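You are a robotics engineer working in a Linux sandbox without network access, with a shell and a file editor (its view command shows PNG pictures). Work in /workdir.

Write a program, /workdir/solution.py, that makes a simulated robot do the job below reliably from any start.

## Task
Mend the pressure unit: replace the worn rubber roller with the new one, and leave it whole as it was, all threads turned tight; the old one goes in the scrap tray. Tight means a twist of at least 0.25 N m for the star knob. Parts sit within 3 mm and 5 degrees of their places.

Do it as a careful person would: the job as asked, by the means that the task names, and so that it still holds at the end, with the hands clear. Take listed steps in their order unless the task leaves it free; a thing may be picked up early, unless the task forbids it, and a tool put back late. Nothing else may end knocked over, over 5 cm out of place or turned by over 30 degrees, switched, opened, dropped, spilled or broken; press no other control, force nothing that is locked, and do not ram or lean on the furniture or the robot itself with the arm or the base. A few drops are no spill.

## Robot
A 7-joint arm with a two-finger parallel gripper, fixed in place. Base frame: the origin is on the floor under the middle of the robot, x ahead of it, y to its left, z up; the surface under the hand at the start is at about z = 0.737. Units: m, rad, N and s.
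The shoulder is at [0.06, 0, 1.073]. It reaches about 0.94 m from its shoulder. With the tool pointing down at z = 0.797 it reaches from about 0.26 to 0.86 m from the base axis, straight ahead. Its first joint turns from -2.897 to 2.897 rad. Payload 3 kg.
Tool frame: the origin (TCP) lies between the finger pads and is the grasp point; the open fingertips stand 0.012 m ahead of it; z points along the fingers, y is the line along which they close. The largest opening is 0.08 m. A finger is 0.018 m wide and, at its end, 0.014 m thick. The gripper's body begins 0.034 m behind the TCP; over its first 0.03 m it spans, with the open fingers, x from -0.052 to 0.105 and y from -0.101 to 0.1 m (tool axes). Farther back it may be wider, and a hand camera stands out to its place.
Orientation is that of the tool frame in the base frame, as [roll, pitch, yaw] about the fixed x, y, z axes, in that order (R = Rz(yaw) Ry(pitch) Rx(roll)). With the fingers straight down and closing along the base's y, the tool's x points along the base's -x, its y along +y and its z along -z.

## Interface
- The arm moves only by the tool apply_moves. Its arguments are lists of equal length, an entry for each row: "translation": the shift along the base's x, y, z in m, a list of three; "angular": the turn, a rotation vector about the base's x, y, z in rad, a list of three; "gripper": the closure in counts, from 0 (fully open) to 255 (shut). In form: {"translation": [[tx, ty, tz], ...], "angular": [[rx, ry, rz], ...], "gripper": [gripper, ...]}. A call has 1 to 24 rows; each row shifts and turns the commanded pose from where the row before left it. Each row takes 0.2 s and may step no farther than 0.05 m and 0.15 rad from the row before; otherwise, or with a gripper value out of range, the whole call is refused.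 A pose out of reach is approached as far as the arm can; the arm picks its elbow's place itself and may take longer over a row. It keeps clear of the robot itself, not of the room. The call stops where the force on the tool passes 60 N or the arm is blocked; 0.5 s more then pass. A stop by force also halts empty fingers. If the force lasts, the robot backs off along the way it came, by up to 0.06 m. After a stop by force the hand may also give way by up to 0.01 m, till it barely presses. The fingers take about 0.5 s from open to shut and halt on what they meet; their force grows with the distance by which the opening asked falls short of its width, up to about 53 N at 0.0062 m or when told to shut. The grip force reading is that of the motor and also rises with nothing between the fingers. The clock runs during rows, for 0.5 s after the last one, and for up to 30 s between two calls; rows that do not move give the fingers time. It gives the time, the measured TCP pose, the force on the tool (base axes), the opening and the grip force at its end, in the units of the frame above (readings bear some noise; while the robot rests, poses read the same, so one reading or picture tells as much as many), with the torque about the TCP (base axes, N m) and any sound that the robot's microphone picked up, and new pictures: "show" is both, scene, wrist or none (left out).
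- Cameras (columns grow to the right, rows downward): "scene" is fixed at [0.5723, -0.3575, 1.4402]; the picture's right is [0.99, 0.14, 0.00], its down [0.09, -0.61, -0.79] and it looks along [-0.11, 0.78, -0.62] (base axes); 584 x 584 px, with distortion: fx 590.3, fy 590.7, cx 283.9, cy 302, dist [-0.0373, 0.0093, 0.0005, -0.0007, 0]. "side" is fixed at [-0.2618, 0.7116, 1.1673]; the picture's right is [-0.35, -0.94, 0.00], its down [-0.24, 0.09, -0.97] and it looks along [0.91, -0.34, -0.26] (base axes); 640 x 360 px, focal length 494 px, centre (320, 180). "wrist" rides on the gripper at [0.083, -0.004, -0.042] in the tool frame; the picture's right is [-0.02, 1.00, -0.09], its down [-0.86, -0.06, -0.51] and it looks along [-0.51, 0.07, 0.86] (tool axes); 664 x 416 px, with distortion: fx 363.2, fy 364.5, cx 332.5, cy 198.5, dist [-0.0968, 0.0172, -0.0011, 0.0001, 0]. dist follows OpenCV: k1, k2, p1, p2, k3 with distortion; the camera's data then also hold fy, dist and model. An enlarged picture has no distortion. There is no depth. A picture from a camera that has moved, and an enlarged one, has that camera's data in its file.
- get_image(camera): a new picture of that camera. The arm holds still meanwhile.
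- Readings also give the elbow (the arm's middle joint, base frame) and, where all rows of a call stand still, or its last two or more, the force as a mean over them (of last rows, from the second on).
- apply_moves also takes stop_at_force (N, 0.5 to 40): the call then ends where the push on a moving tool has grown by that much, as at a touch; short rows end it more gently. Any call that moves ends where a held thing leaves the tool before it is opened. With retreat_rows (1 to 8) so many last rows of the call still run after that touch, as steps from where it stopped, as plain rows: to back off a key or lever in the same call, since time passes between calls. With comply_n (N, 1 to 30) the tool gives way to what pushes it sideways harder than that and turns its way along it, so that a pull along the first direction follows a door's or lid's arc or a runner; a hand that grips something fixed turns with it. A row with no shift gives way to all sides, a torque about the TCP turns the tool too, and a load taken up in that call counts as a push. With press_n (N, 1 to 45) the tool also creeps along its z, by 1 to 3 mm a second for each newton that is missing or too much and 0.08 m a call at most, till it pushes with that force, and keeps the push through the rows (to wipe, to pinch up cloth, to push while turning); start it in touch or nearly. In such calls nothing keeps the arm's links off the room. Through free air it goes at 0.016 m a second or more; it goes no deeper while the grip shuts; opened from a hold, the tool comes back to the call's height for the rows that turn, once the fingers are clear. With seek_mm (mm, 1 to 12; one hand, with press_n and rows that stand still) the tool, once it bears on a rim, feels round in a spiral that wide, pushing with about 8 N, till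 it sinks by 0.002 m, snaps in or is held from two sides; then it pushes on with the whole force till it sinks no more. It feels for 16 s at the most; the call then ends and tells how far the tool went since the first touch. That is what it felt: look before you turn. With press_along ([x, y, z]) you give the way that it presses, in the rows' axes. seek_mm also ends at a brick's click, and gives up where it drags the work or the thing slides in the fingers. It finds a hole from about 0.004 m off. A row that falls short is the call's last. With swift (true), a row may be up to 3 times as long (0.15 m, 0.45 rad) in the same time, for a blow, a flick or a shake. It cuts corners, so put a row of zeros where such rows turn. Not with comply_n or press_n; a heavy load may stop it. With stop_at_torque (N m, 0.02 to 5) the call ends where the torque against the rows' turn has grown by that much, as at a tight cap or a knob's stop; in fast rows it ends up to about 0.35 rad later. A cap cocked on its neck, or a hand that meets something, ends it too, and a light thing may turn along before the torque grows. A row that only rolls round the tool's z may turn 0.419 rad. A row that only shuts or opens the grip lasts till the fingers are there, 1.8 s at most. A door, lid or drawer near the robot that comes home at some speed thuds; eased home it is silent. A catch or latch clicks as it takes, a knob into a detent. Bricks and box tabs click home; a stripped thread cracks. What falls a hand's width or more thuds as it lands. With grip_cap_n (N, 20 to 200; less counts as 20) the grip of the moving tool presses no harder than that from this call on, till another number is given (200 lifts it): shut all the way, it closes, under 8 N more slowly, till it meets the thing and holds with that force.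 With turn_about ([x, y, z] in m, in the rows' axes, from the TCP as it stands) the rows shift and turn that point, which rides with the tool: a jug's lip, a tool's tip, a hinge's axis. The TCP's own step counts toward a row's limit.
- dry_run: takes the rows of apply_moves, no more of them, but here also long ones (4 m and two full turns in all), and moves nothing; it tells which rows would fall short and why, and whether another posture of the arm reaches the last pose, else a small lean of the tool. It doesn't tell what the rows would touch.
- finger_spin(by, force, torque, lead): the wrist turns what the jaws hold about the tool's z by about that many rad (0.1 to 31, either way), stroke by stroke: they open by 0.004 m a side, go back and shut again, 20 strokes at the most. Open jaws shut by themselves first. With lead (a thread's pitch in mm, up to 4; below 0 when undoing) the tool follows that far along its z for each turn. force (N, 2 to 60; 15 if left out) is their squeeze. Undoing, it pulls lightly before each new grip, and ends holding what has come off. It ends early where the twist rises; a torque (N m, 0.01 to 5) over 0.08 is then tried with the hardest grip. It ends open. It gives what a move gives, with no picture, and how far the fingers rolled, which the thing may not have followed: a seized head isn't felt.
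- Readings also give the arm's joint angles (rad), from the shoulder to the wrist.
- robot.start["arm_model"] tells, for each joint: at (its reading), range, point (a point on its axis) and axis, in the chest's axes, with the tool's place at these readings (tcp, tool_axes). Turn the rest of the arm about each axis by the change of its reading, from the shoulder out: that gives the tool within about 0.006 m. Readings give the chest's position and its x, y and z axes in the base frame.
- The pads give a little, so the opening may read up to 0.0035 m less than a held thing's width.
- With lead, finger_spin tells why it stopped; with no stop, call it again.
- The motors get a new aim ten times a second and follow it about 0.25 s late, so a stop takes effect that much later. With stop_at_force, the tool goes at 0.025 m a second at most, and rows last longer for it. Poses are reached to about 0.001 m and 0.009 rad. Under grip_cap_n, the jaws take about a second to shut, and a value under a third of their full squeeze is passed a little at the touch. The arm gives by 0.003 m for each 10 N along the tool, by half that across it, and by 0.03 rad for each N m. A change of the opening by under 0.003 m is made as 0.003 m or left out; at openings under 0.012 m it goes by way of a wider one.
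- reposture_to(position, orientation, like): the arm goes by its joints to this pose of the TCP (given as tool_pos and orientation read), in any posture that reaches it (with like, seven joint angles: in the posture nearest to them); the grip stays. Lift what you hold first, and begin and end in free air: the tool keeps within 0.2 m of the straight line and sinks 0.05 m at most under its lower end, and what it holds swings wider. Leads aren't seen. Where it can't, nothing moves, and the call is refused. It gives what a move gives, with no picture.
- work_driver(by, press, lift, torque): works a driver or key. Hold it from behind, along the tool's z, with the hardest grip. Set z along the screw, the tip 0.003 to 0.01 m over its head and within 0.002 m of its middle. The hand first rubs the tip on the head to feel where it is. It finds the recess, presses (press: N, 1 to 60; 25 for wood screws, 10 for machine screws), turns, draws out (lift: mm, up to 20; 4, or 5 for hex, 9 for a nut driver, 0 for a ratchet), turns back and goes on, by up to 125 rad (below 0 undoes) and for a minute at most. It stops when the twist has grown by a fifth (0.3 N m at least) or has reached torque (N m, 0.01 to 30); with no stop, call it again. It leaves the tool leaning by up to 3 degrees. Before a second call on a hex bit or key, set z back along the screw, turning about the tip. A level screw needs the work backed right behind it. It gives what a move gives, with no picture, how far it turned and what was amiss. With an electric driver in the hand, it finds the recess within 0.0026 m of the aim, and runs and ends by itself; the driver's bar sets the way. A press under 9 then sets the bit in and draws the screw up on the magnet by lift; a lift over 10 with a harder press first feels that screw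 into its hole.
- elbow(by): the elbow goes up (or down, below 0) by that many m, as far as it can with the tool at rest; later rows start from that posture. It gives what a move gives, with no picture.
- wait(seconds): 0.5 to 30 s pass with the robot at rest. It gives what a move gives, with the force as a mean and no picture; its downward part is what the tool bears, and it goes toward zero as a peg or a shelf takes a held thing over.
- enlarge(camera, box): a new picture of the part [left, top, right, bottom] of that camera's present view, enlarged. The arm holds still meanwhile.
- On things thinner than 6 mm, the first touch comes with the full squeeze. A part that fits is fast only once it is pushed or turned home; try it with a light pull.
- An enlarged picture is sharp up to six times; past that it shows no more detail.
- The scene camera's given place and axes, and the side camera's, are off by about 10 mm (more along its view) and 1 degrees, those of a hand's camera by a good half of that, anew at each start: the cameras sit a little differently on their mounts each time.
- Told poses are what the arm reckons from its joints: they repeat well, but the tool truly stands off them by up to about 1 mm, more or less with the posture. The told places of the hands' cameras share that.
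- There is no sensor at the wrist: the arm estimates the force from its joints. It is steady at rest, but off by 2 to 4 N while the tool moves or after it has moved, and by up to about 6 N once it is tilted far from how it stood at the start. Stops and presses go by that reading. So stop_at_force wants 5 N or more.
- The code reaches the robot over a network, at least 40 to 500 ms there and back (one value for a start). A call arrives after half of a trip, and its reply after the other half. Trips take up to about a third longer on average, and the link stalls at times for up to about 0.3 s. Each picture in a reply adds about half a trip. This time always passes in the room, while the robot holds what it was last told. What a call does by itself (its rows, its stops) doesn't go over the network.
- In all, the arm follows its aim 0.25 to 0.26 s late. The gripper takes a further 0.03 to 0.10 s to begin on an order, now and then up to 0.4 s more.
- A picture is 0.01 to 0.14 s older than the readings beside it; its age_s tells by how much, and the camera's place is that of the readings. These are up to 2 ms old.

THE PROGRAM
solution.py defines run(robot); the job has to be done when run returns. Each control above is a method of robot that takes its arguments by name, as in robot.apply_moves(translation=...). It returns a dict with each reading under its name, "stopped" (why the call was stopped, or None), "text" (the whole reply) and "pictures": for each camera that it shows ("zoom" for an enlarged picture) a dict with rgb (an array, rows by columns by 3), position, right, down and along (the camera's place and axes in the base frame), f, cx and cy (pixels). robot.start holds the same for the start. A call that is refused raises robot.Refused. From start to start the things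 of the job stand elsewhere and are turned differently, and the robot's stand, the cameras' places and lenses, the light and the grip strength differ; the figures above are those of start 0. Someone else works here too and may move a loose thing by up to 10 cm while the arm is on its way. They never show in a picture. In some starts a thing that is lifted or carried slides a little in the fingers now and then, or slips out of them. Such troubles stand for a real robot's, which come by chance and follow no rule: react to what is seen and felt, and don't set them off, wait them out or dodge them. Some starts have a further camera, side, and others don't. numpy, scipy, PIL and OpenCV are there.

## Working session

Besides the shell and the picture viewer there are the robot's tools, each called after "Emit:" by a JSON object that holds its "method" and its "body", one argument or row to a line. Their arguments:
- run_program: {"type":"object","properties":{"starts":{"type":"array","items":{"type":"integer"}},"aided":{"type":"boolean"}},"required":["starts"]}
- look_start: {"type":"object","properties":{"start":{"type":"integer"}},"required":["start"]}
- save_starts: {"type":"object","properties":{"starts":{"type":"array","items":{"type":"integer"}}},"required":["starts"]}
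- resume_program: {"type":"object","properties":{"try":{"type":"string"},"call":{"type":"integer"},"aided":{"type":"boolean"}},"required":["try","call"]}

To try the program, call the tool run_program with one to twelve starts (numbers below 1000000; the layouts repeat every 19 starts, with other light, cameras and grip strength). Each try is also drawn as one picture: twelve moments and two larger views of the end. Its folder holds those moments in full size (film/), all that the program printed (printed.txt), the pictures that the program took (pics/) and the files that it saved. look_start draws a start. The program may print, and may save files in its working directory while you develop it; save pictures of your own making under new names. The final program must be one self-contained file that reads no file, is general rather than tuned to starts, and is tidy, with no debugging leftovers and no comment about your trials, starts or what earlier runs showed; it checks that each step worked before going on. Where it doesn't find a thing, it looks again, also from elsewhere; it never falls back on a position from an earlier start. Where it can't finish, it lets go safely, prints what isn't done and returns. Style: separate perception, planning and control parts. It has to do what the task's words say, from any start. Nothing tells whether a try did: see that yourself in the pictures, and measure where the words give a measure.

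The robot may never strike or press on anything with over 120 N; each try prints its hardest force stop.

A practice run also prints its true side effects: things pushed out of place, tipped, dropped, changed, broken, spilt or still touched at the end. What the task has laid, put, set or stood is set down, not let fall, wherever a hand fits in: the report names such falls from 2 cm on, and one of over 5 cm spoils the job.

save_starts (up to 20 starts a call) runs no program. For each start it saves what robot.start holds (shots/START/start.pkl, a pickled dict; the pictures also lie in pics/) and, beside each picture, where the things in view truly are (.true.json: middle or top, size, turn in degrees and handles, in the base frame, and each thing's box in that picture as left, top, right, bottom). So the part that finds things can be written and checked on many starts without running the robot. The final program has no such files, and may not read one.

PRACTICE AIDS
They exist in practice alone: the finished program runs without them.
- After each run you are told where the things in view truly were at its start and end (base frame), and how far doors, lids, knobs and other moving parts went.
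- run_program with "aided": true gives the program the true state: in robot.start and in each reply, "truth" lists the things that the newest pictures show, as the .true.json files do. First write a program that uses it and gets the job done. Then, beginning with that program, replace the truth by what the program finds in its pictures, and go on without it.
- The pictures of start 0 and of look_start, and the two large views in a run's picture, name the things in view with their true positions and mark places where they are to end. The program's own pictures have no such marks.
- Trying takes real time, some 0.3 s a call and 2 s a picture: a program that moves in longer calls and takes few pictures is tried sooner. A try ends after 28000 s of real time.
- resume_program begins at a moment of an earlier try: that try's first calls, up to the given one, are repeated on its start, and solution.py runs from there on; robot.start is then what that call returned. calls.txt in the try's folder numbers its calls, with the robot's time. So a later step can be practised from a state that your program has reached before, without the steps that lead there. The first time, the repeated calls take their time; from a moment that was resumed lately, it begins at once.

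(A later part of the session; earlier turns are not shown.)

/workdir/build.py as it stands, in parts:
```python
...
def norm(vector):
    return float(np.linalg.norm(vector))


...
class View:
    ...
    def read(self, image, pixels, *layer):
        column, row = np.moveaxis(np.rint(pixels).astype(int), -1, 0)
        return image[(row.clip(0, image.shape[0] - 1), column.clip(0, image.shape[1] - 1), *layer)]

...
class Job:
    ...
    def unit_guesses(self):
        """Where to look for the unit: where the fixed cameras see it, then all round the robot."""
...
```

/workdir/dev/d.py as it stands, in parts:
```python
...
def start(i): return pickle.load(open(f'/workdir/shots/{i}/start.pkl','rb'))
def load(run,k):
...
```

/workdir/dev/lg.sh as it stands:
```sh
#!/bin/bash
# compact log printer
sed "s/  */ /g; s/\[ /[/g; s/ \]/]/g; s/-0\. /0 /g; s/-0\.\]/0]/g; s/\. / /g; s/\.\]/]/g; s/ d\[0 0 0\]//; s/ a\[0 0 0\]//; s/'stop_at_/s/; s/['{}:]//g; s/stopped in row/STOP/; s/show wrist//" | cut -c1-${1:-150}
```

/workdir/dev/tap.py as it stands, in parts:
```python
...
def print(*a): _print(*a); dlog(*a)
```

```bash
cd /workdir; for f in runs/03[019]_*/log.txt; do grep "calibrate" $f | tail -1 | sed 's/.*s0\.[0-9]* //; s/.*s1\.[0-9]* //' | python -c "
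import sys,numpy as np
s=sys.stdin.read().strip()
if s: a=eval(s); print('$f'[9:17],np.median(a).round(2),min(a),end='; ')"; done; echo; cd dev; cat tr.py | head -20; cat > t24.py <<'E'
from d import *
class R: pass
for f in sorted(glob.glob('/workdir/shots/*/start.pkl'))[int(sys.argv[1])::2]:
    k=int(f.split('/')[-2]); r=R(); r.start=start(k); j=Job(r); t=time.time()
    g=next(j.unit_guesses()); T=None
    for c in ('scene','side','wrist'):
        try: J=json.load(open(f'/workdir/shots/{k}/pics/000_{c}.true.json'))
        except Exception: continue
        J=J.get('things',J) if isinstance(J,dict) else J
        for x in J:
            if x['name'] in('bridge plate','finger guard'): T=np.array(x['centre'])
    print(f"{k}:{norm((g-T)[:2])*1000:.0f}mm/{time.time()-t:.0f}s",end=' ',flush=True)
E
(OMP_NUM_THREADS=1 python t24.py 0 > /tmp/o0 2>&1 & OMP_NUM_THREADS=1 python t24.py 1 > /tmp/o1 2>&1; wait); cat /tmp/o0 /tmp/o1
```

```text
start103 0.8 0.64; start110 0.81 0.71; start111 0.82 0.73; start112 0.69 0.65; start113 0.86 0.77; start114 0.73 0.69; start115 0.71 0.64; start116 0.81 0.73; start117 0.79 0.76; start103 0.79 0.59; start107 0.85 0.81; start110 0.81 0.69; start112 0.7 0.64; start113 0.84 0.79; start107 0.79 0.71; start118 0.79 0.73; start119 0.71 0.61; start120 0.83 0.74; start121 0.78 0.67; start122 0.81 0.71; start123 0.79 0.72; start125 0.81 0.76; start195 0.88 0.78; start238 0.76 0.7; 
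import json,glob,sys
def truth(i):
    T={}
    for f in sorted(glob.glob(f'/workdir/shots/{i}/pics/*.true.json')):
        for t in json.load(open(f))['things']:
            k=(t['name'],tuple(t.get('centre',t.get('top'))))
            T[k]=t
    return list(T.values())
if __name__=='__main__':
    for i in map(int,sys.argv[1:]):
        print('--',i)
        for t in sorted(truth(i),key=lambda t:t['name']):
            print('  ',t['name'],t.get('centre',t.get('top')),t['size'],t['yaw'],t.get('tilt'),t.get('foot_top_z'))
0:14mm/17s 10:15mm/15s 11:11mm/16s 13:32mm/17s 15:27mm/14s 17:8mm/15s 19:34mm/11s 196:9mm/14s 200:26mm/14s 206:52mm/11s 214:46mm/15s 219:20mm/16s 225:55mm/12s 234:13mm/17s 240:18mm/14s 253:23mm/18s 259:1mm/17s 3:19mm/18s 5:13mm/17s 7:17mm/18s 9:16mm/15s 1:13mm/15s 107:16mm/16s 12:25mm/14s 14:52mm/14s 16:15mm/10s 18:41mm/15s 195:52mm/16s 2:9mm/14s 202:20mm/14s 207:18mm/13s 215:15mm/17s 221:36mm/15s 226:19mm/16s 238:32mm/18s 244:29mm/18s 257:23mm/17s 263:26mm/17s 4:36mm/16s 6:6mm/18s 8:7mm/17s 
```

```bash
cd /workdir; for r in 031_start103 030_start115 039_start121; do n=$(grep -n "rose to the torque" runs/$r/log.txt | head -1 | cut -d: -f1); echo $r; sed -n "$n,$((n+22))p" runs/$r/log.txt | dev/lg.sh 200 | grep -v '^ v\|g255  ->' | sed 's/by 12.*0.18//' | cut -c1-110; done; ls runs/02[4569]_start100/printed.txt; tail -30 runs/026_start100/printed.txt | cut -c1-200
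```

```text
031_start103
 #405 t806 n0 d[0] a[0] g0  -> p[74.9 554.9 839.2] y-128.3 F[0.4 0.3 0.2] T-0.11 w54.0 q0.82 the twist at the 
 #406 t808 n2 g255 -> p[74.9 554.9 839.2] y-128.3 F[0.3 0.3 0] T-0.02 w34.8 q0.82 e-4
 #407 t808 n1 d[0 0 -6] g255 -> p[74.8 555.8 839.2] y-128.5 F[0.2 -2.9 12.8] T-0.12 w34.8 q0.83 e-4
 * convincing unit True q0.73 c1.00 [166.6 549.2 733.7] y-3.97 t0.0 s0.945
 #409 t810 n3 a[0 0 -8] g255 -> p[74.9 556.1 839.1] y-135.2 F[0 -1.1 13.5] T0.24 w34.8 q0.94 e-4
 #410 t811 n1 a[0 0 -2.3] g255 -> p[74.9 556.3 839] y-137.4 F[0.2 0.4 12] T0.33 w34.8 q0.97 e-4
 * convincing unit True q0.71 c1.00 [166.8 549.3 733.4] y-4.55 t0.0 s0.945
 #412 t813 n1 a[0 0 -2.3] g255 -> p[74.6 556.5 838.9] y-140.3 F[0.5 0.2 12.9] T0.16 w34.8 q1.02 e-4
 * convincing unit True q0.69 c1.00 [166.4 547.1 733.3] y-6.06 t0.0 s0.945
 #414 t815 n1 a[0 0 -2.3] g255 -> p[74.2 556.7 838.8] y-142.6 F[0.5 -2.2 14.1] T0.03 w34.8 q1.05 e-3
 * convincing unit True q0.71 c1.00 [165.5 544.6 733.5] y-7.57 t0.0 s0.945
 #416 t817 n3 d[0 0 5.6] g103 -> p[74.6 555.1 838.3] y-143.2 F[-0.2 -0.3 0.2] T-0.1 w47.8 q1.06 e-3
 #417 t818 n2 d[0 0 40] g103 -> p[74.9 554.8 879] y-143.2 F[0.6 0 -0.6] T-0.14 w47.8 q1.03 e-3
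 #418 t820 n8 d[-1.2 1.9 4.8] a[-0.4 0.4 51.8] g103 -> p[73.6 557.1 883.7] y-90.9 F[0.5 0.4 0.1] T-0.09 w47.8 
 #419 t821 n1 g103  -> p[73.8 557.1 883.7] y-91.2 F[0.5 0.8 0.6] T-0.07 w47.8 q0.16 e-5
030_start115
 #376 t890 n0 d[0] a[0] g0  the twist at the wrist rose to the torque asked 
 #377 t891 n2 g255 -> p[6.5 599.4 843.1] y-55.4 F[2.5 0 -1.1] T-0.11 w35.0 q-0.18 e9
 #378 t892 n1 d[0 0 -6] g255 -> p[6.5 601.3 843] y-55.5 F[0.7 -1.5 14.5] T0.29 w35.0 q-0.18 e9
 * convincing unit True q0.79 c1.00 [98.9 606.4 736.3] y3.27 t0.0 s0.956
 #380 t894 n3 a[0 0 -8] g255 -> p[6.7 601.8 843] y-63.5 F[2.2 2.9 10.8] T0.16 w35.0 q-0.05 e9
 #381 t895 n1 a[0 0 -2.3] g255 -> p[6.6 601.2 843] y-65.6 F[-2.3 -2.9 11.4] T0.08 w35.0 q-0.02 e9
 * convincing unit True q0.68 c1.00 [99.3 599.7 736.2] y-1.24 t0.0 s0.956
 #383 t898 n3 d[0 0 5.8] g102 -> p[6.7 599.9 842.4] y-65.9 F[0.3 -0.8 -0.8] T-0.18 w47.9 q-0.01 e9
 #384 t899 n2 d[0 0 40] g102 -> p[6.7 599.4 882.4] y-65.9 F[0.1 -0.8 -1.7] T-0.13 w47.9 q-0.05 e8
 #385 t900 n4 d[-0.8 2.4 5.1] a[-0.2 -0.1 -19.1] g102 -> p[5.5 601.6 887.8] y-85.2 F[0.9 -0.9 0.3] T0.01 w47.9
 #386 t901 n1 g102  -> p[5.4 601.6 887.7] y-85.0 F[0.9 -0.9 0.3] T0.01 w47.9 q0.25 e7
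 * convincing unit True q0.70 c1.00 [99.5 600 736.2] y-1.02 t0.0 s0.956
 * convincing first star knob False q0.45 c1.00 [5.8 601.6 818.6] y35.21 t0.0 s0.956
 * height_on_pin first star knob None
 #387 t904 n8 d[8.1 -2.4 83.7] a[0 0 45.8] g102 -> p[14.5 599.7 971.3] y-39.0 F[-0.4 -1.2 0.7] T0.06 w47.9 q-0
 #388 t905 n1 g102  -> p[14.5 599.8 971.4] y-39.3 F[-0.4 -1.5 0.5] T0.07 w47.9 q-0.60 e7
 * convincing unit True q0.80 c1.00 [99.8 598.7 736.5] y-1.26 t0.0 s0.956
039_start121
 #345 t887 n0 d[0] a[0] g0  -> p[388.4 486 841.3] y-127.0 F[-2.1 1.5 0.6] T-0.15 w55.1 q0.07 the twist at the 
 #346 t888 n2 g255 -> p[388.4 486 841.3] y-127.0 F[0.2 -0.1 0.8] T-0.31 w35.6 q0.07 e-0
 #347 t890 n1 d[0 0 -6] g255 -> p[388.4 486 841.3] y-127.0 F[-1.6 -4.5 13.6] T-0.05 w35.6 q0.07 e-0
 * convincing unit True q0.65 c1.00 [465.9 430.9 734.1] y-35.36 t0.0 s0.975
 #349 t893 n3 a[0 0 -8] g255 -> p[388.5 486.5 841.1] y-134.5 F[-4.6 -1 10.1] T0.09 w35.6 q0.18 e-0
 #350 t894 n1 a[0 0 -2.3] g255 -> p[388.6 486.6 840.8] y-136.6 F[-0.7 -1.4 10] T0.49 w35.3 q0.22 e0
 * convincing unit True q0.79 c1.00 [465.3 431.2 734.5] y-35.39 t0.0 s0.975
 #352 t896 n1 a[0 0 -2.3] g255 -> p[389 486.4 840.3] y-138.7 F[0.2 -1.2 9.2] T0.46 w35.3 q0.26 e0
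 * convincing unit True q0.73 c1.00 [465.7 431.1 734.1] y-35.44 t0.0 s0.975
 #354 t899 n1 a[0 0 -2.3] g255 -> p[389 486.6 839.8] y-140.9 F[-2.1 -0.7 8.5] T0.09 w35.6 q0.29 e0
 * convincing unit True q0.74 c1.00 [465.5 431.2 734.3] y-35.45 t0.0 s0.975
 #356 t902 n1 a[0 0 -2.3] g255 -> p[389.1 486.7 839.3] y-143.2 F[-1 0.3 6.5] T0.58 w35.6 q0.33 e0
 * convincing unit True q0.63 c1.00 [466.2 431.5 733.9] y-35.00 t0.0 s0.975
runs/024_start100/printed.txt
runs/025_start100/printed.txt
runs/026_start100/printed.txt
runs/029_start100/printed.txt
(2, 2)
0.15 (-24, 2) [] the twist at the wrist rose to the torque asked for
0.25 (-32, 2) [] the twist at the wrist rose to the torque asked for
0.3 (-35, 2) [] the twist at the wrist rose to the torque asked for
0.4 (-44, -47) [] None
cpu 0 calls 408 pics 8
```

```bash
cd /workdir && cat dev/mk.sh && wc -l src/*.py && cat src/a_head.py src/b_geom.py src/c_things.py
```

```text
#!/bin/bash
cd /workdir; cat src/*.py > solution.py; for f in "$@"; do cat dev/$f.py >> solution.py; done; python -m py_compile solution.py
   32 src/a_head.py
  252 src/b_geom.py
   99 src/c_things.py
  264 src/d_view.py
  291 src/e_world.py
  290 src/f_plan.py
   90 src/g_arm.py
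  515 src/h_job.py
 1833 total
"""Mend the pressure unit: swap its worn rubber roller for the new one and build it up again.

The file has five parts: geometry, perception, planning, control and the job itself.
Things are found by fitting their outlines to the pictures of the wrist camera.
"""
from contextlib import suppress
from dataclasses import dataclass, replace
from functools import cached_property, lru_cache
from itertools import product

import cv2
import numpy as np
from scipy.optimize import least_squares
from scipy.spatial import ConvexHull
from scipy.spatial.transform import Rotation

MM = 0.001
X, Y, Z = np.eye(3)


class Trouble(Exception):
    """A step did not work out; it may be tried again after a new look."""


class OutOfReach(Trouble):
    """The arm did not get to where it was sent, though nothing stopped it."""


class Blocked(Trouble):
    """Something is in the way, so the things may not be where they are believed to be."""


# ====================================================================== geometry

def spin(vector):
    return Rotation.from_rotvec(vector).as_matrix()


def spin_of(matrix):
    return Rotation.from_matrix(matrix).as_rotvec()


def norm(vector):
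    return float(np.linalg.norm(vector))


def normalised(vectors):
    return vectors / np.maximum(np.linalg.norm(vectors, axis=-1, keepdims=True), 1e-12)


def wrap(angle, period=2 * np.pi):
    return (angle + period / 2) % period - period / 2


def heading(vector):
    return float(np.arctan2(vector[1], vector[0]))


def level(angle):
    return np.array([np.cos(angle), np.sin(angle), 0.0])


def at_height(point, z):
    return np.array([point[0], point[1], z])


def along_track(corners, shares):
    """The points at these shares of the way through the corners, and the way's length."""
    marks = np.r_[0, np.cumsum(np.linalg.norm(np.diff(corners, axis=0), axis=1))]
    return np.column_stack([np.interp(np.multiply(shares, marks[-1]), marks, values) for values in corners.T]), marks[-1]


@dataclass(frozen=True, eq=False)
class Pose:
    """A frame: its origin p and its axes, the columns of R."""
    p: np.ndarray
    R: np.ndarray

    def __matmul__(self, other):
        return Pose(self.p + self.R @ other.p, self.R @ other.R)

    def inverse(self):
        return Pose(-self.R.T @ self.p, self.R.T)

    def outward(self, points):
        return np.asarray(points) @ self.R.T + self.p

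    def inward(self, points):
        return (np.asarray(points) - self.p) @ self.R

    def shifted(self, by):
        return Pose(self.p + by, self.R)

    def lifted_to(self, z):
        return Pose(at_height(self.p, z), self.R)

    def turned(self, vector, about=None):
        about = self.p if about is None else about
        turn = spin(vector)
        return Pose(about + turn @ (self.p - about), turn @ self.R)

    @property
    def yaw(self):
        return heading(self.R[:, 0])


ORIGIN = Pose(np.zeros(3), np.eye(3))


class Shape:
    """Edge samples (point, tangent, the normals of both faces) and convex blocks that fill the solid.

    A sharp edge shows whenever one of its faces does, a smooth one only as a silhouette.
    """

    def __init__(self, edges=np.zeros((0, 4, 3)), sharp=np.zeros(0, bool), blocks=()):
        self.edges, self.sharp, self.blocks = edges, sharp, list(blocks)

    def __add__(self, other):
        return Shape(np.concatenate([self.edges, other.edges]), np.concatenate([self.sharp, other.sharp]),
                     self.blocks + other.blocks)

    def placed(self, mm=(0, 0, 0), R=np.eye(3)):
        pose = Pose(np.array(mm) * MM, R)
        edges = self.edges @ R.T
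        edges[:, 0] += pose.p
        return Shape(edges, self.sharp, [pose.outward(block) for block in self.blocks])

    @cached_property
    def planes(self):
        return [np.unique(ConvexHull(block).equations.round(6), axis=0) for block in self.blocks]

    @cached_property
    def corners(self):
        return np.concatenate(self.blocks)

    @cached_property
    def skin(self):
        """Points along the edges, thinned out to one in about 5 mm."""
        points = np.concatenate([self.corners, self.edges[:, 0]])
        points = points[np.argsort(-points[:, 2], kind="stable")]
        return points[np.unique(np.round(points / (5 * MM)), axis=0, return_index=True)[1]]


def loft(rings, heights, spacing=2.5, creases=True, blocks=None):
    """The solid through counter-clockwise rings at rising heights, all in mm."""
    v = np.array([np.c_[ring, np.full(len(ring), z)] for ring, z in zip(rings, heights)], float) * MM
    ahead = np.roll(v, -1, axis=1)
    sides = normalised(np.cross(ahead[:-1] - v[:-1], v[1:] - v[:-1]))
    caps = np.tile(Z, (1, v.shape[1], 1))
    faces = np.concatenate([-caps, sides, caps])
    around = np.stack([v, ahead, faces[:-1], faces[1:]], 2).reshape(-1, 4, 3)
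    upward = np.stack([v[:-1], v[1:], sides, np.roll(sides, 1, axis=1)], 2).reshape(-1, 4, 3)
    edges = []
    for a, b, n1, n2 in np.concatenate([around, upward]):
        count = max(1, round(norm(b - a) / (spacing * MM)))
        edges += [(a + (b - a) * (k + 0.5) / count, normalised(b - a), n1, n2) for k in range(count)]
    edges = np.array(edges)
    sharp = creases & (np.sum(edges[:, 2] * edges[:, 3], 1) < 0.5)
    groups = [slice(None, None, 2 if v.shape[1] > 20 else 1)] if blocks is None else blocks
    return Shape(edges, sharp, [v[:, group].reshape(-1, 3) for group in groups])


def circle(radius, count=48):
    angles = np.arange(count) * 2 * np.pi / count
    return np.c_[radius * np.cos(angles), radius * np.sin(angles)]


def rectangle(length, width):
    return np.array([[-1, -1], [1, -1], [1, 1], [-1, 1]]) * [length / 2, width / 2]


def box(length, width, low, high, spacing=2.5):
    return loft([rectangle(length, width)] * 2, [low, high], spacing)


def cylinder(radius, low, high, chamfer=0.0, count=48):
    if not chamfer:
        return loft([circle(radius, count)] * 2, [low, high])
    radii = [radius - chamfer, radius, radius, radius - chamfer]
    return loft([circle(r, count) for r in radii], [low, low + chamfer, high - chamfer, high])


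def ring_mark(radius, z, facing, count=20):
    """A circle drawn on a flat face, such as the rim of a hole."""
    ring = np.c_[circle(radius, count), np.zeros(count)]
    normals = np.tile(facing * Z, (count, 1))
    return Shape(np.stack([(ring + z * Z) * MM, normalised(np.cross(Z, ring)), normals, normals], 1), np.ones(count, bool))


def bore(radius, low, high, x=0.0, count=20):
    return (ring_mark(radius, low, -1, count) + ring_mark(radius, high, 1, count)).placed((x, 0, 0))


def block(x, y, z):
    """A box between these limits (mm) that only takes up room and shows no edges."""
    return Shape(blocks=[np.array([[a, b, c] for a in x for b in y for c in z]) * MM])


@dataclass(frozen=True, eq=False)
class Body:
    """A shape at a pose and scale."""
    shape: Shape
    pose: Pose
    scale: float = 1.0

    def at(self, pose):
        return replace(self, pose=pose)

    @cached_property
    def corners(self):
        return self.pose.outward(self.shape.corners * self.scale)

    @property
    def top(self):
        return float(self.corners[:, 2].max())

    @property
    def foot(self):
        return float(self.corners[:, 2].min())

    @property
    def middle(self):
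        corners = self.shape.corners
        return self.pose.outward((corners.min(0) + corners.max(0)) / 2 * self.scale)

    @property
    def size(self):
        return float(np.ptp(self.shape.corners, axis=0).max() * self.scale)

    @property
    def tilt(self):
        return float(np.arccos(np.clip(self.pose.R[2, 2], -1, 1)))

    @cached_property
    def skin(self):
        return self.pose.outward(self.shape.skin * self.scale)

    @cached_property
    def bounds(self):
        return self.corners.min(0), self.corners.max(0)

    def resting_on(self, z):
        return self.at(self.pose.shifted((z - self.foot) * Z))

    def outline(self, eye):
        """Points and tangents of the edges that face the eye."""
        edges = self.shape.edges
        sight = self.pose.inward(eye) / self.scale - edges[:, 0]
        first, second = np.sum(sight * edges[:, 2], 1) > 0, np.sum(sight * edges[:, 3], 1) > 0
        shown = (first != second) | (first & self.shape.sharp)
        return self.pose.outward(edges[shown, 0] * self.scale), edges[shown, 1] @ self.pose.R.T

    def hides(self, points, eye):
        """Which points lie behind or inside this body, seen from the eye."""
        start = self.pose.inward(points) / self.scale
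        ray = self.pose.inward(eye) / self.scale - start
        hidden = np.zeros(len(points), bool)
        for planes in self.shape.planes:
            out = start @ planes[:, :3].T + planes[:, 3] + 0.1 * MM
            rate = ray @ planes[:, :3].T
            cut = -out / np.where(np.abs(rate) < 1e-12, 1e-12, rate)
            enter = np.where(rate <= -1e-12, cut, 0).max(1).clip(0)
            leave = np.where(rate > -1e-12, cut, 1).min(1).clip(max=1)
            hidden |= enter < leave
        return hidden

    def distance(self, points):
        """About how far each point is from this body; below zero inside it."""
        local = self.pose.inward(points) / self.scale
        return self.scale * np.min([(local @ p[:, :3].T + p[:, 3]).max(1) for p in self.shape.planes], axis=0)

    def gap(self, other, enough):
        """The clearance between two bodies, counted up to `enough`."""
        for first, second in ((self, other), (other, self)):
            low, high = first.bounds
            if np.any(second.bounds[0] > high + abs(enough)) or np.any(second.bounds[1] < low - abs(enough)):
                break
            near = np.all((second.skin > low - abs(enough)) & (second.skin < high + abs(enough)), axis=1)
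            if near.any():
                enough = min(enough, float(first.distance(second.skin[near]).min()))
        return enough


# ====================================================================== the things
# Nominal measures in mm; each shape has its origin in the middle of its foot and its length along x.

STUDS, STUD_TOP = (-98, 98), 100
AXLES, AXLE_TOP = (-52, 8, 56), 81
THREAD = 8
TRAY_RIM, TRAY_WALL = 30, 4

UNIT, TRAY, LEAFLET = "unit", "scrap tray", "leaflet"
KNOBS = ("first star knob", "second star knob")
GUARD, BRIDGE, COLLAR, WORN, NEW = "finger guard", "bridge plate", "collar", "worn roller", "new roller"


def base_shape(rubber_axle):
    shape = loft([rectangle(235.2, 96.7), rectangle(238, 99.5), rectangle(238, 99.5), rectangle(235.2, 96.7)],
                 [0, 1.4, 14.8, 16.2], spacing=4)
    for x in STUDS:
        shape += (cylinder(10, 16, 72, 0.8, 32) + cylinder(3.7, 72, STUD_TOP, 1.2, 20)).placed((x, 0, 0))
    for x in AXLES:
        shape += cylinder(5.9, 19, AXLE_TOP, 1.2, 20).placed((x, 0, 0))
        if x != rubber_axle:
            shape += cylinder(18, 19, 71, 1.0).placed((x, 0, 0))
    return shape


def knob_shape():
    count = 72
    star = (17.4 + 1.4 * np.cos(np.arange(count) * 12 * np.pi / count))[:, None] * circle(1, count)
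    lobes = [[(tip + side) % count for tip in (12 * k, 12 * k + 36) for side in (-2, 0, 2)] for k in range(3)]
    head = loft([star, star, 0.79 * star], [16.7, 26.7, 29.7], creases=False, blocks=lobes + [slice(6, None, 12)])
    return head + cylinder(9.8, 0, 16.7, count=32)


def guard_shape():
    section = np.array([[-23.5, 0], [-20.5, 0], [-20.5, 15], [20.5, 15], [20.5, 0], [23.5, 0], [23.5, 18], [-23.5, 18]])
    walls = [[0, 1, 2, 7], [2, 3, 6, 7], [3, 4, 5, 6]]
    channel = loft([section] * 2, [-115.5, 115.5], spacing=3, blocks=walls).placed(R=np.c_[Y, Z, X])
    return sum((bore(4.2, 15, 18, x) for x in STUDS), channel)


def bridge_shape():
    holes = [bore(3.85, 0, 12, x) for x in STUDS] + [bore(6.16, 0, 12, x) for x in AXLES]
    return sum(holes, box(226, 36, 0, 12, spacing=3))


def tray_shape(length, width):
    shape = box(length, width, 0, TRAY_WALL, spacing=5)
    for side in (-0.5, 0.5):
        shape += box(length, TRAY_WALL, 0, TRAY_RIM, spacing=5).placed((0, side * (width - TRAY_WALL), 0))
        shape += box(TRAY_WALL, width, 0, TRAY_RIM, spacing=5).placed((side * (length - TRAY_WALL), 0, 0))
    return shape


def leaflet_shape():
    return box(423, 2, 0, 300, spacing=6).placed(R=spin(-0.52 * X))


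@dataclass(frozen=True)
class Part:
    """A part that can be taken off the unit."""
    shape: Shape
    colour: str
    width: float        # between the fingers
    grip: float         # height of the grasp over its foot
    seat: float         # height of its foot over the table when it is fitted
    entry: float        # the same where it just meets the top of its pin
    symmetry: float     # the turn about its z after which it looks the same; 0 if it is round
    tips: tuple         # the rolls about its x in which it can also come to rest
    long: bool = False


ROLLER = cylinder(27, 0, 38, 1.0) + bore(11.1, 0, 38)
RING = cylinder(14, 0, 14, 1.0) + bore(13.1, 0, 14, count=36) + bore(7.1, 0, 14)
PARTS = {
    **dict.fromkeys(KNOBS, Part(knob_shape(), "dark", 37.6, 24.5, 86.6, STUD_TOP, np.pi / 3, (1.15, np.pi / 2, np.pi))),
    GUARD: Part(guard_shape(), "any", 47, 16, 69, STUD_TOP - 15, np.pi, (np.pi / 2, np.pi), long=True),
    BRIDGE: Part(bridge_shape(), "any", 36, 12, 72, STUD_TOP, 2 * np.pi, (np.pi / 2,), long=True),
    COLLAR: Part(RING, "any", 28, 14, 57, AXLE_TOP, 0, (np.pi / 2,)),
    WORN: Part(ROLLER, "dark", 54, 34, 19, AXLE_TOP, 0, (np.pi / 2,)),
    NEW: Part(ROLLER, "red", 54, 34, 19, AXLE_TOP, 0, (np.pi / 2,)),
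}


def seat_place(name, rubber_axle):
    """Where the foot of a fitted part is in the unit's frame, in mm."""
    along = STUDS[KNOBS.index(name)] if name in KNOBS else 0 if PARTS[name].long else rubber_axle
    return np.array([along, 0, PARTS[name].seat])


@lru_cache(maxsize=None)
def unit_shape(rubber_axle, fitted):
    """The unit with these parts on it. Knobs only take up room, as their turn and height vary."""
    shape = base_shape(rubber_axle)
    for name in sorted(fitted):
        part = PARTS[name].shape.placed(seat_place(name, rubber_axle))
        shape += Shape(blocks=part.blocks) if name in KNOBS else part
    return shape
```

```bash
cd /workdir && cat src/h_job.py
```

```text
# ====================================================================== the job

STROKE = 4.2                        # one turn of the wrist, well inside its range
PITCH = 1.25 * MM                   # a knob's rise for each turn
LEAD = PITCH / (2 * np.pi)          # the same for each radian
BRACE = 6 * MM                      # the arm's give under the push that steadies the unit on the table
SNUG = 0.18                         # a twist, in N m, that shows a knob is seated but can't yet turn the unit
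TIGHT = 0.45                        # the twist aimed at; the margin over 0.25 covers the reading's error
HOME = 2.5 * MM                     # a part that is nearer than this to its seat is on it
PECKS = [np.zeros(3)] + [radius * MM * level(first + k * np.pi / 3)
                         for radius, first in ((1.4, 0), (2.6, np.pi / 6)) for k in (0, 2, 4, 1, 3, 5)]


class Job:
    def __init__(self, robot):
        self.robot, self.arm, self.world, self.reach = robot, Arm(robot), World(), Reach(robot.start)
        self.view = View(robot.start["pictures"]["wrist"])
        self.mount, self.table_tone = ORIGIN, None
        self.hand = Hand(self.arm.pose.inverse() @ self.view.pose)
        self.plan = Planner(self.world, self.hand, self.reach)

    # ---- getting about and looking

    @property
    def jaws(self):
        return self.arm.width if self.hand.load else max(self.arm.width, self.arm.opening)

    def face(self, point):
        """Turn toward this point with the elbow up. If the stand's post is in the way, rear the arm up to pass it."""
        arm, turn = self.arm, 0.7 * self.reach.bearing(point)
        arm.move(self.plan.raised_clear(arm.pose, self.jaws), self.plan.aloft(arm.pose))
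        facing = high_posture(turn)
        if not (arm.reposture(self.reach.tool_at(facing), facing) or self.hand.holds):
            for posture in (high_posture(arm.joints[0], arm.joints[2], reared=True), high_posture(turn, reared=True), facing):
                arm.reposture(self.reach.tool_at(posture), posture)

    def travel(self, goal, second_try=False):
        """Go through free air to the goal. If the arm falls short of it, try once more from a fresh posture."""
        arm = self.arm
        stopped = arm.move(*self.plan.route(arm.aim, goal, self.jaws, arm.joints[6]), stride=0.03 if self.hand.load else 0.045)
        self.check_hold()
        if not stopped:
            return
        if not arm.fell_short:
            raise Trouble("the arm was stopped on its way")
        if second_try:
            raise OutOfReach("the arm doesn't reach its goal")
        self.face(goal.p)
        self.travel(goal, second_try=True)

    def look(self, viewpoint=None):
        if viewpoint:
            with suppress(OutOfReach):
                self.travel(viewpoint)
        picture = self.arm.picture()
        self.view = View(picture, self.mount, self.hand.bodies(self.arm.pose, self.arm.width)[1:2], self.table_tone)
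        self.check_hold()
        if self.hand.holds:
            self.check_load()
            self.view.cover.append(self.held)
        return self.view

    def unit_guesses(self):
        """Where to look for the unit: where the fixed cameras see it, then all round the robot."""
        bearings = self.reach.bearing(self.arm.pose.p) + np.array(sorted(np.arange(-1.5, 1.6, 0.1), key=abs))
        ring = np.array([at_height(self.reach.shoulder + 0.62 * level(bearing), self.world.table) for bearing in bearings])
        for camera in ("scene", "side"):
            if camera in self.robot.start["pictures"]:
                view = View(self.robot.start["pictures"][camera])
                ahead = ring[np.argmin(np.linalg.norm(view.project(ring) - view.centre, axis=1))]
                unit = self.world.spot_unit(view, ahead, 0.6)
                if unit:
                    yield unit.pose.p
        yield from ring[np.round((bearings - bearings[0]) / 0.1) % 5 == 0]

    def recalibrate(self, views, mount, unit):
        self.mount, self.world.things[UNIT] = calibrate(views, mount, unit)
        self.hand.camera = self.arm.pose.inverse() @ self.view.told @ self.mount
        self.world.table = self.world.unit.foot

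    def survey(self):
        """Find the unit, calibrate the wrist camera on it and map what stands around it."""
        world = self.world
        self.mount = ORIGIN
        for guess in self.unit_guesses():
            if abs(self.reach.bearing(self.arm.pose.p)) > FRONT:
                self.face(guess)
            unit = world.spot_unit(self.look(self.plan.viewpoint(guess + 0.05 * Z, 0.42)), guess, 0.25)
            if unit:
                break
        else:
            raise Trouble("the unit is nowhere to be seen")
        world.things[UNIT], self.table_tone = unit, self.view.middle_tone
        views, sightings = [self.view], [unit]
        for twist, pitch in ((0.9, -0.2), (0, 0.15), (0, -0.4), (-1.1, -0.3), (-2.1, -0.1), (-2.9, -0.2)):
            view = self.look(self.plan.viewpoint(unit.middle, 0.25, twist, pitch))
            sighting = world.spot_unit_again(view)
            if sighting:
                views, sightings = views + [view], sightings + [sighting]
        if len(views) < 5:
            raise Trouble("the unit could not be measured")
        self.recalibrate(views, *calibrate_roughly(views, sightings, unit))
        world.read_build(views)
        for along in (-0.22, 0.22):
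            views.append(self.look(self.plan.viewpoint(world.unit.pose.outward([along, -0.08, 0]), 0.44)))
        self.recalibrate(views, self.mount, world.unit)
        overviews = [views[0], *views[-2:]]
        world.seek_leaflet(overviews, self.reach.bearing(world.unit.pose.p))
        for view in overviews:
            world.note_bare(view)
        for name in (NEW, TRAY):
            if not any(world.seek(name, view, world.unit.pose.p, 0.5) for view in reversed(overviews)):
                self.find(name)

    def find(self, name):
        """Look for a thing that isn't where it was: first from here, then from above, then farther afield."""
        world = self.world
        last = at_height(world.things.get(name, world.unit).middle, world.table)
        fallen = name in world.lost
        if not fallen and world.seek(name, self.view, last, 0.13):
            return
        afield = [last + 0.22 * level(world.unit.pose.yaw + side * np.pi / 3) for side in (0, 5, 4, 3, 2, 1)]
        for target, twists in [(last, (0, -1.5, -2.9, 1.1))] + [(place, (0, -1.5, -2.9)) for place in afield]:
            views = []
            for twist in twists:
                views.append(self.look(self.plan.viewpoint(target + 0.03 * Z, 0.3, twist)))
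                if ((not fallen and world.seek(name, self.view, target, 0.3))
                        or (name in PARTS and len(views) > 1 and world.seek_fallen(name, views, target, 0.17))):
                    world.lost.discard(name)
                    return
        raise Trouble(f"the {name} is nowhere to be seen")

    def sight(self, name, working_pose, seat=None):
        """Look closely at a thing, or one seat of the unit, from near where the hand is to work on it."""
        if name in self.world.lost:
            self.find(name)
        for _ in range(3):
            before = self.world.things[name]
            target = self.world.seated(seat) if seat else before
            view = self.look(self.plan.close_viewpoint(working_pose(), self.jaws, target, self.world.besides(name), self.view))
            followed = self.world.follow(name, view)
            if not followed:
                print(f"The {name} isn't seen where it was; looking for it.")
                self.find(name)
            if norm(self.world.things[name].middle - before.middle) < (0.015 if followed else 0.003):
                return
        raise Trouble(f"the {name} could not be seen clearly")

    # ---- taking and leaving parts

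    @property
    def held(self):
        return self.hand.load.at(self.arm.pose @ self.hand.load.pose)

    def shut_on(self, name):
        self.arm.grip(0)
        if not -4 * MM < self.arm.width - PARTS[name].width * self.world.mm < 2.5 * MM:
            raise Trouble(f"the fingers missed the {name}")

    def let_go(self):
        """Open the fingers, lift them off the part and feel that they are empty; gives the part as it was left."""
        arm, name, place, body = self.arm, self.hand.holds, self.arm.pose, self.held
        for rock in (0, 0.06, -0.06, 0.12, -0.12):
            arm.grip(self.plan.opening(name))
            if rock:
                print(f"The {name} clings to a finger; setting it back and rocking it free.")
                arm.move(place.turned(rock * place.R[:, 1]), stride=5 * MM, stop_at_force=10)
            arm.rise(0.045, stride=0.02)
            arm.grip(0)
            if arm.width < 5 * MM:
                arm.opening, self.hand.holds, self.hand.load = self.plan.opening(name), None, None
                return body
        raise Trouble(f"the {name} clings to a finger")

    def check_hold(self):
        name = self.hand.holds
        if name and self.arm.width < 0.4 * PARTS[name].width * self.world.mm:
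            self.world.lose(name, self.held)
            self.hand.holds = self.hand.load = None
            raise Trouble(f"the {name} slipped out of the fingers")

    def check_load(self):
        """See in the latest picture whether the held part has slid in the fingers."""
        before = self.held
        seen = see_load(self.view, self.hand.holds, before, self.arm.pose)
        if seen:
            slid = norm((seen.middle - before.middle) @ self.arm.pose.R * [1, 0, 1])
            pivoted = norm(seen.pose.R[:, 2] - before.pose.R[:, 2]) * before.size / 2
            if max(slid, pivoted) > 1.5 * MM:
                self.hand.take(self.hand.holds, seen, self.arm.pose)

    def height_over(self, z):
        """How high the held part is over this level. If it seems high, look whether it has only slid."""
        self.check_hold()
        if self.held.foot - z > HOME:
            self.look()
        return self.held.foot - z

    def close_on(self, name, grasp, body):
        arm, across = self.arm, grasp.R[:, 1]
        arm.opening = self.plan.opening(name)
        self.travel(grasp.shifted((max(body.top - grasp.p[2], 0) + FINGERTIP + 6 * MM) * normalised(Z - across[2] * across)))
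        if arm.move(grasp, stride=5 * MM, stop_at_force=10) and norm(arm.pose.p - grasp.p) > 2.5 * MM:
            raise Trouble(f"the fingers met something at the {name}")
        arm.settle(grasp, 0.5 * MM, 0.1 if PARTS[name].long else 0.03)
        self.shut_on(name)

    def pick(self, name):
        """Take a part from the table or off the unit, unless it is in the hand already."""
        world = self.world
        if self.hand.holds == name:
            return
        if name in world.fitted and name in KNOBS:
            body = self.unscrew(name)
        else:
            self.sight(UNIT if name in world.fitted else name, lambda: self.plan.grasp(name, world.body(name)))
            body = world.body(name)
            self.close_on(name, self.plan.grasp(name, body), body)
        self.hand.take(name, body, self.arm.pose)
        world.remove(name)
        if body.gap(world.unit, 0.01) < 0.01:
            self.draw_off(name)

    def draw_off(self, name):
        """Ease the held part up till it is clear of the pins."""
        world = self.world
        on_pin = norm((self.held.middle - world.seated(name).middle)[:2]) < self.held.size / 4
        clear = world.table + PARTS[name].entry * world.mm + 4 * MM if on_pin else self.held.foot + 0.02
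        for force in (10, 12, 16, 20):
            self.arm.rise(max(clear + 3 * MM - self.held.foot, MM), stride=5 * MM, stop_at_force=force)
            self.check_hold()
            if self.held.foot > clear:
                return
            self.arm.wiggle(0.004 if PARTS[name].long else 0.15)
        world.lose(name, self.let_go())
        if on_pin and name in KNOBS:
            world.add(name)
        raise Trouble(f"the {name} sticks on the unit")

    def put_down(self, *places):
        """Lower the held part till it is felt to stand at one of these places, and only then let go."""
        arm, name, floor = self.arm, self.hand.holds, places[0].p[2]
        self.look(self.plan.raised_clear(self.plan.holding(*places), self.jaws))
        for force in (7, 10):
            arm.rise(floor - self.held.foot - 7 * MM, stride=4 * MM, stop_at_force=force)
            height = self.height_over(floor)
            if height < HOME:
                break
        if abs(height) > 6 * MM:
            raise Blocked(f"the {name} found no footing")
        body = self.let_go()
        self.world.things[name] = body.at(Pose(at_height(body.pose.p, floor), spin(body.pose.yaw * Z)))
        if body.tilt > 0.5:
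            self.world.lose(name, body)

    def drag_clear(self, name):
        """Slide a part that the open hand can't get at into the open, under the shut fingertips."""
        arm, body = self.arm, self.world.things[name]
        press, slide = self.plan.drag(name)
        arm.grip(0)
        self.travel(press.lifted_to(body.top + FINGERTIP + 6 * MM))
        arm.move(press.shifted(-BRACE * Z), stride=3 * MM, stop_at_force=8)
        arm.rise(-BRACE / 2)
        arm.move(arm.aim.shifted(slide), stride=5 * MM, stop_at_force=25)
        self.world.things[name] = body.at(body.pose.shifted(at_height(arm.pose.p - press.p, 0)))
        arm.rise(0.04, stride=0.02)

    # ---- pins and threads

    def lower_onto_pin(self, name, home):
        """Ease the held part down onto its pin; where it lands on the tip, try a little aside. Tells whether it went on."""
        arm, part, mm = self.arm, PARTS[name], self.world.mm
        over = home.shifted(((part.entry - part.seat) * mm + 7 * MM) * Z)
        self.travel(over.shifted(5 * MM * Z))
        arm.settle(over, lever=0.1 if part.long else 0.03)
        for aside in PECKS:
            if aside.any():
                arm.rise(3 * MM)
                arm.move(over.shifted(aside).lifted_to(arm.aim.p[2]))
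            arm.rise(home.p[2] - arm.pose.p[2] - 5 * MM, stride=3 * MM, stop_at_force=10)
            if self.height_over(self.world.table + part.entry * mm - 2 * HOME) < HOME:
                return True
        return False

    def slide_home(self, name):
        """Slide the held part down its pins, stirring it wherever it catches; tells whether it got home."""
        arm, world = self.arm, self.world
        self.sight(UNIT, lambda: self.plan.holding(world.seated(name).pose))
        if not self.lower_onto_pin(name, self.plan.holding(world.seated(name).pose)):
            return False
        seat = world.seated(name).foot
        for radius in (0.7 * MM, 0.7 * MM, 1.5 * MM, 2.2 * MM):
            if self.height_over(seat) < HOME:
                break
            arm.wiggle(0.006 if PARTS[name].long else 0.15, radius, press_n=8)
            self.check_hold()
            arm.rise(seat - self.held.foot - 5 * MM, stride=3 * MM, stop_at_force=10)
        return self.height_over(seat) < HOME

    def wound_up(self, point, angle):
        """The tool over a knob, with the wrist wound up for a counter-clockwise stroke through this angle."""
        return tool_pose(point, self.reach.yaw_for(point, self.reach.middle_twist + angle / 2))

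    def stroke_left(self):
        return STROKE / 2 + self.reach.twist(self.arm.aim) - self.reach.middle_twist

    def sight_seat(self, name):
        self.sight(UNIT, lambda: self.plan.above(self.world.seated(name)), seat=name)

    def measure(self, name):
        """How high above its seat a part is seen on its pin. If it isn't there, it counts as lost."""
        world = self.world
        self.sight_seat(name)
        height = world.height_on_pin(name, self.view)
        for twist in (-0.8, -2.5):
            if height is None and world.follow(UNIT, self.look(self.plan.viewpoint(world.seated(name).middle, 0.2, twist))):
                height = world.height_on_pin(name, self.view)
        if height is None:
            world.lose(name, world.seated(name))
            raise Trouble(f"the {name} isn't seen on the unit")
        return height

    def grip_knob(self, name, stroke):
        """Look at a knob on its stud and close the fingers on it; gives its height above its seat."""
        height = self.measure(name)
        seated = self.world.seated(name)
        knob = seated.at(seated.pose.shifted(height * Z))
        self.close_on(name, self.wound_up(knob.pose.p + self.plan.grip_height(name) * Z, stroke), knob)
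        return height

    def regrip(self, name, point):
        arm, start = self.arm, self.wound_up(point, STROKE)
        arm.grip(self.plan.opening(name), tool_pose(at_height(point, arm.pose.p[2]), arm.aim.yaw))
        arm.turn(self.reach.twist(arm.aim) - self.reach.twist(start))
        arm.settle(start, 0.7 * MM)
        self.shut_on(name)

    def pulls_off(self):
        """Pull lightly at the gripped knob; tells whether it came along."""
        arm, before = self.arm, self.arm.pose.p[2]
        arm.move(arm.aim.lifted_to(before + 5 * MM), stride=MM, stop_at_force=6)
        if arm.pose.p[2] > before + 2 * MM:
            return True
        arm.move(arm.aim.lifted_to(before - MM))
        return False

    def unscrew(self, name):
        """Turn a knob till a light pull lifts it; gives it as it then is, in the fingers.

        While it turns stiffly, the unit is pushed onto the table.
        """
        arm, world = self.arm, self.world
        height = self.grip_knob(name, STROKE)
        seated, grip, stiff = world.seated(name), arm.pose.p - height * Z, True
        for _ in range(20):
            if stiff:
                arm.rise(-BRACE)
                arm.turn(0.6, swing=0.1)
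                arm.rise(BRACE)
            stiff = arm.turn(self.stroke_left(), self.stroke_left() * LEAD, stop_at_torque=0.35)
            height, before = min(height + (STROKE - self.stroke_left()) * LEAD, THREAD * world.mm), arm.pose.p
            if not stiff and height > THREAD * world.mm - 3.5 * MM and self.pulls_off():
                return seated.at(seated.pose.shifted(at_height(arm.pose.p - grip, height + arm.pose.p[2] - before[2])))
            self.regrip(name, grip + height * Z)
        raise Trouble(f"the {name} doesn't come off")

    def start_thread(self, name):
        """Set the held knob on its stud and turn it a little under a light push; tells whether it went on."""
        self.sight_seat(name)
        stud = self.wound_up(self.world.seated(name).pose.p, -STROKE)
        if not self.lower_onto_pin(name, stud.shifted(-stud.R @ self.hand.load.pose.p)):
            return False
        self.arm.turn(-STROKE / 3, swing=0.14, about=self.held.pose.p, press_n=7, stop_at_torque=0.5)
        return True

    def tighten(self, name):
        """Run a knob down its thread, two turns between looks, and nip it up on its seat."""
        arm = self.arm
        for _ in range(8):
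            self.grip_knob(name, -STROKE / 2)
            tight = arm.run_down(4 * np.pi, PITCH * self.world.unit.scale, SNUG) and self.nip_up(name)
            arm.grip(self.plan.opening(name), arm.aim.lifted_to(arm.pose.p[2]))
            arm.rise(0.04, stride=0.02)
            if tight:
                return
        raise Trouble(f"the {name} doesn't come tight")

    def nip_up(self, name):
        """Turn a seated knob on in small steps, pushing the unit onto the table; tells whether it came tight.

        It is tight once the twist reads high, the fingers begin to slip, or the whole unit begins to turn along.
        """
        arm, world, twists = self.arm, self.world, []
        if self.reach.twist(arm.pose, arm.joints[6]) > self.reach.most_twist - 0.5:
            arm.turn(np.pi)
        self.shut_on(name)
        arm.rise(-BRACE)
        world.follow(UNIT, self.look())
        width, yaw = arm.width, world.unit.pose.yaw
        arm.turn(-0.14, swing=0.05)
        for _ in range(16):
            arm.turn(-0.04, swing=0.05)
            twists.append(abs(arm.torque))
            steady = world.follow(UNIT, self.look()) and wrap(yaw - world.unit.pose.yaw) < 0.045
            if sum(twists[-3:]) / 3 > TIGHT or arm.width > width + MM or not steady:
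                return True
        return False

    # ---- the steps

    def set_aside(self, name):
        self.pick(name)
        self.put_down(self.plan.parking(self.held))

    def scrap(self, name):
        world = self.world
        if name in world.lost:
            self.find(name)
        if not world.in_tray(name):
            self.pick(name)
            self.sight(TRAY, lambda: self.plan.holding(*self.plan.scrap_places()))
            self.put_down(*self.plan.scrap_places())
        self.sight(name, lambda: self.plan.above(world.things[name]))
        if not world.follow(TRAY, self.view):
            self.find(TRAY)
        if not world.in_tray(name):
            raise Trouble(f"the {name} isn't in the {TRAY}")

    def refit(self, name):
        world = self.world
        if name not in world.fitted:
            self.pick(name)
            for _ in range(4):
                if np.pi - self.hand.load.tilt > (0.05 if name in KNOBS else 0.1):
                    self.set_aside(name)
                    self.pick(name)
            if not (self.start_thread(name) if name in KNOBS else self.slide_home(name)):
                self.draw_off(name)
                self.set_aside(name)
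                raise Trouble(f"the {name} didn't go onto the unit")
            self.let_go()
            world.add(name)
        if name in KNOBS:
            self.tighten(name)
        if self.measure(name) > HOME:
            if name not in KNOBS:
                world.lose(name, world.seated(name))
            raise Trouble(f"the {name} isn't down on its seat")

    def back_off(self):
        """Lift the hand clear, letting go of anything that it isn't meant to hold."""
        arm = self.arm
        if not self.hand.holds and arm.width > 0.01:
            arm.grip(max(arm.opening, min(arm.width + PLAY, WIDE_OPEN) if arm.opening == 0 else 0))
        arm.move(self.plan.raised_clear(arm.pose, self.jaws), stride=5 * MM, stop_at_force=20)
        if not self.hand.holds:
            arm.grip(WIDE_OPEN)
        self.check_hold()

    def make_room(self):
        """See again where the loose things are, and free any part that is hemmed in."""
        world = self.world
        loose = sorted(set(world.things) - {LEAFLET} - world.lost)
        for name in loose:
            if not world.follow(name, self.look(self.plan.viewpoint(world.things[name].middle, 0.3))):
                self.find(name)
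        for name in loose:
            if name in PARTS and not (self.hand.holds or world.in_tray(name) or self.plan.can_grasp(name, world.things[name])):
                self.sight(name, lambda: self.plan.drag(name)[0])
                self.drag_clear(name)

    def persist(self, step, *arguments):
        trouble = None
        for _ in range(6):
            try:
                if trouble:
                    print(f"Trying again, as {trouble}.")
                    self.back_off()
                if isinstance(trouble, Blocked):
                    self.make_room()
                return step(*arguments)
            except (Trouble, self.robot.Refused) as latest:
                trouble = latest
        raise Trouble(trouble)

    def withdraw(self):
        """Set down whatever is still held and lift the open hand clear of everything."""
        arm = self.arm
        if self.hand.holds:
            with suppress(Trouble):
                self.put_down(self.plan.parking(self.held))
        if self.hand.holds:
            arm.rise(self.world.table - self.held.foot - 5 * MM, stride=5 * MM, stop_at_force=8)
            self.let_go()
        self.back_off()
        arm.move(self.plan.raised_clear(arm.pose, WIDE_OPEN, margin=0.12))


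def run(robot):
    job = Job(robot)
    steps = [("find the things", job.survey)]
    steps += [(f"take off the {name}", job.set_aside, name) for name in (*KNOBS, GUARD, BRIDGE, COLLAR)]
    steps += [(f"put the {WORN} in the {TRAY}", job.scrap, WORN)]
    steps += [(f"fit the {name}", job.refit, name) for name in (NEW, COLLAR, BRIDGE, GUARD, *KNOBS)]
    steps += [(f"see that the {WORN} is still in the {TRAY}", job.scrap, WORN)]
    try:
        while steps:
            job.persist(*steps[0][1:])
            steps.pop(0)
        print("The unit is mended.")
    except Trouble as trouble:
        print(f"Giving up, as {trouble}. Not done: {'; '.join(step[0] for step in steps)}.")
    job.withdraw()
```

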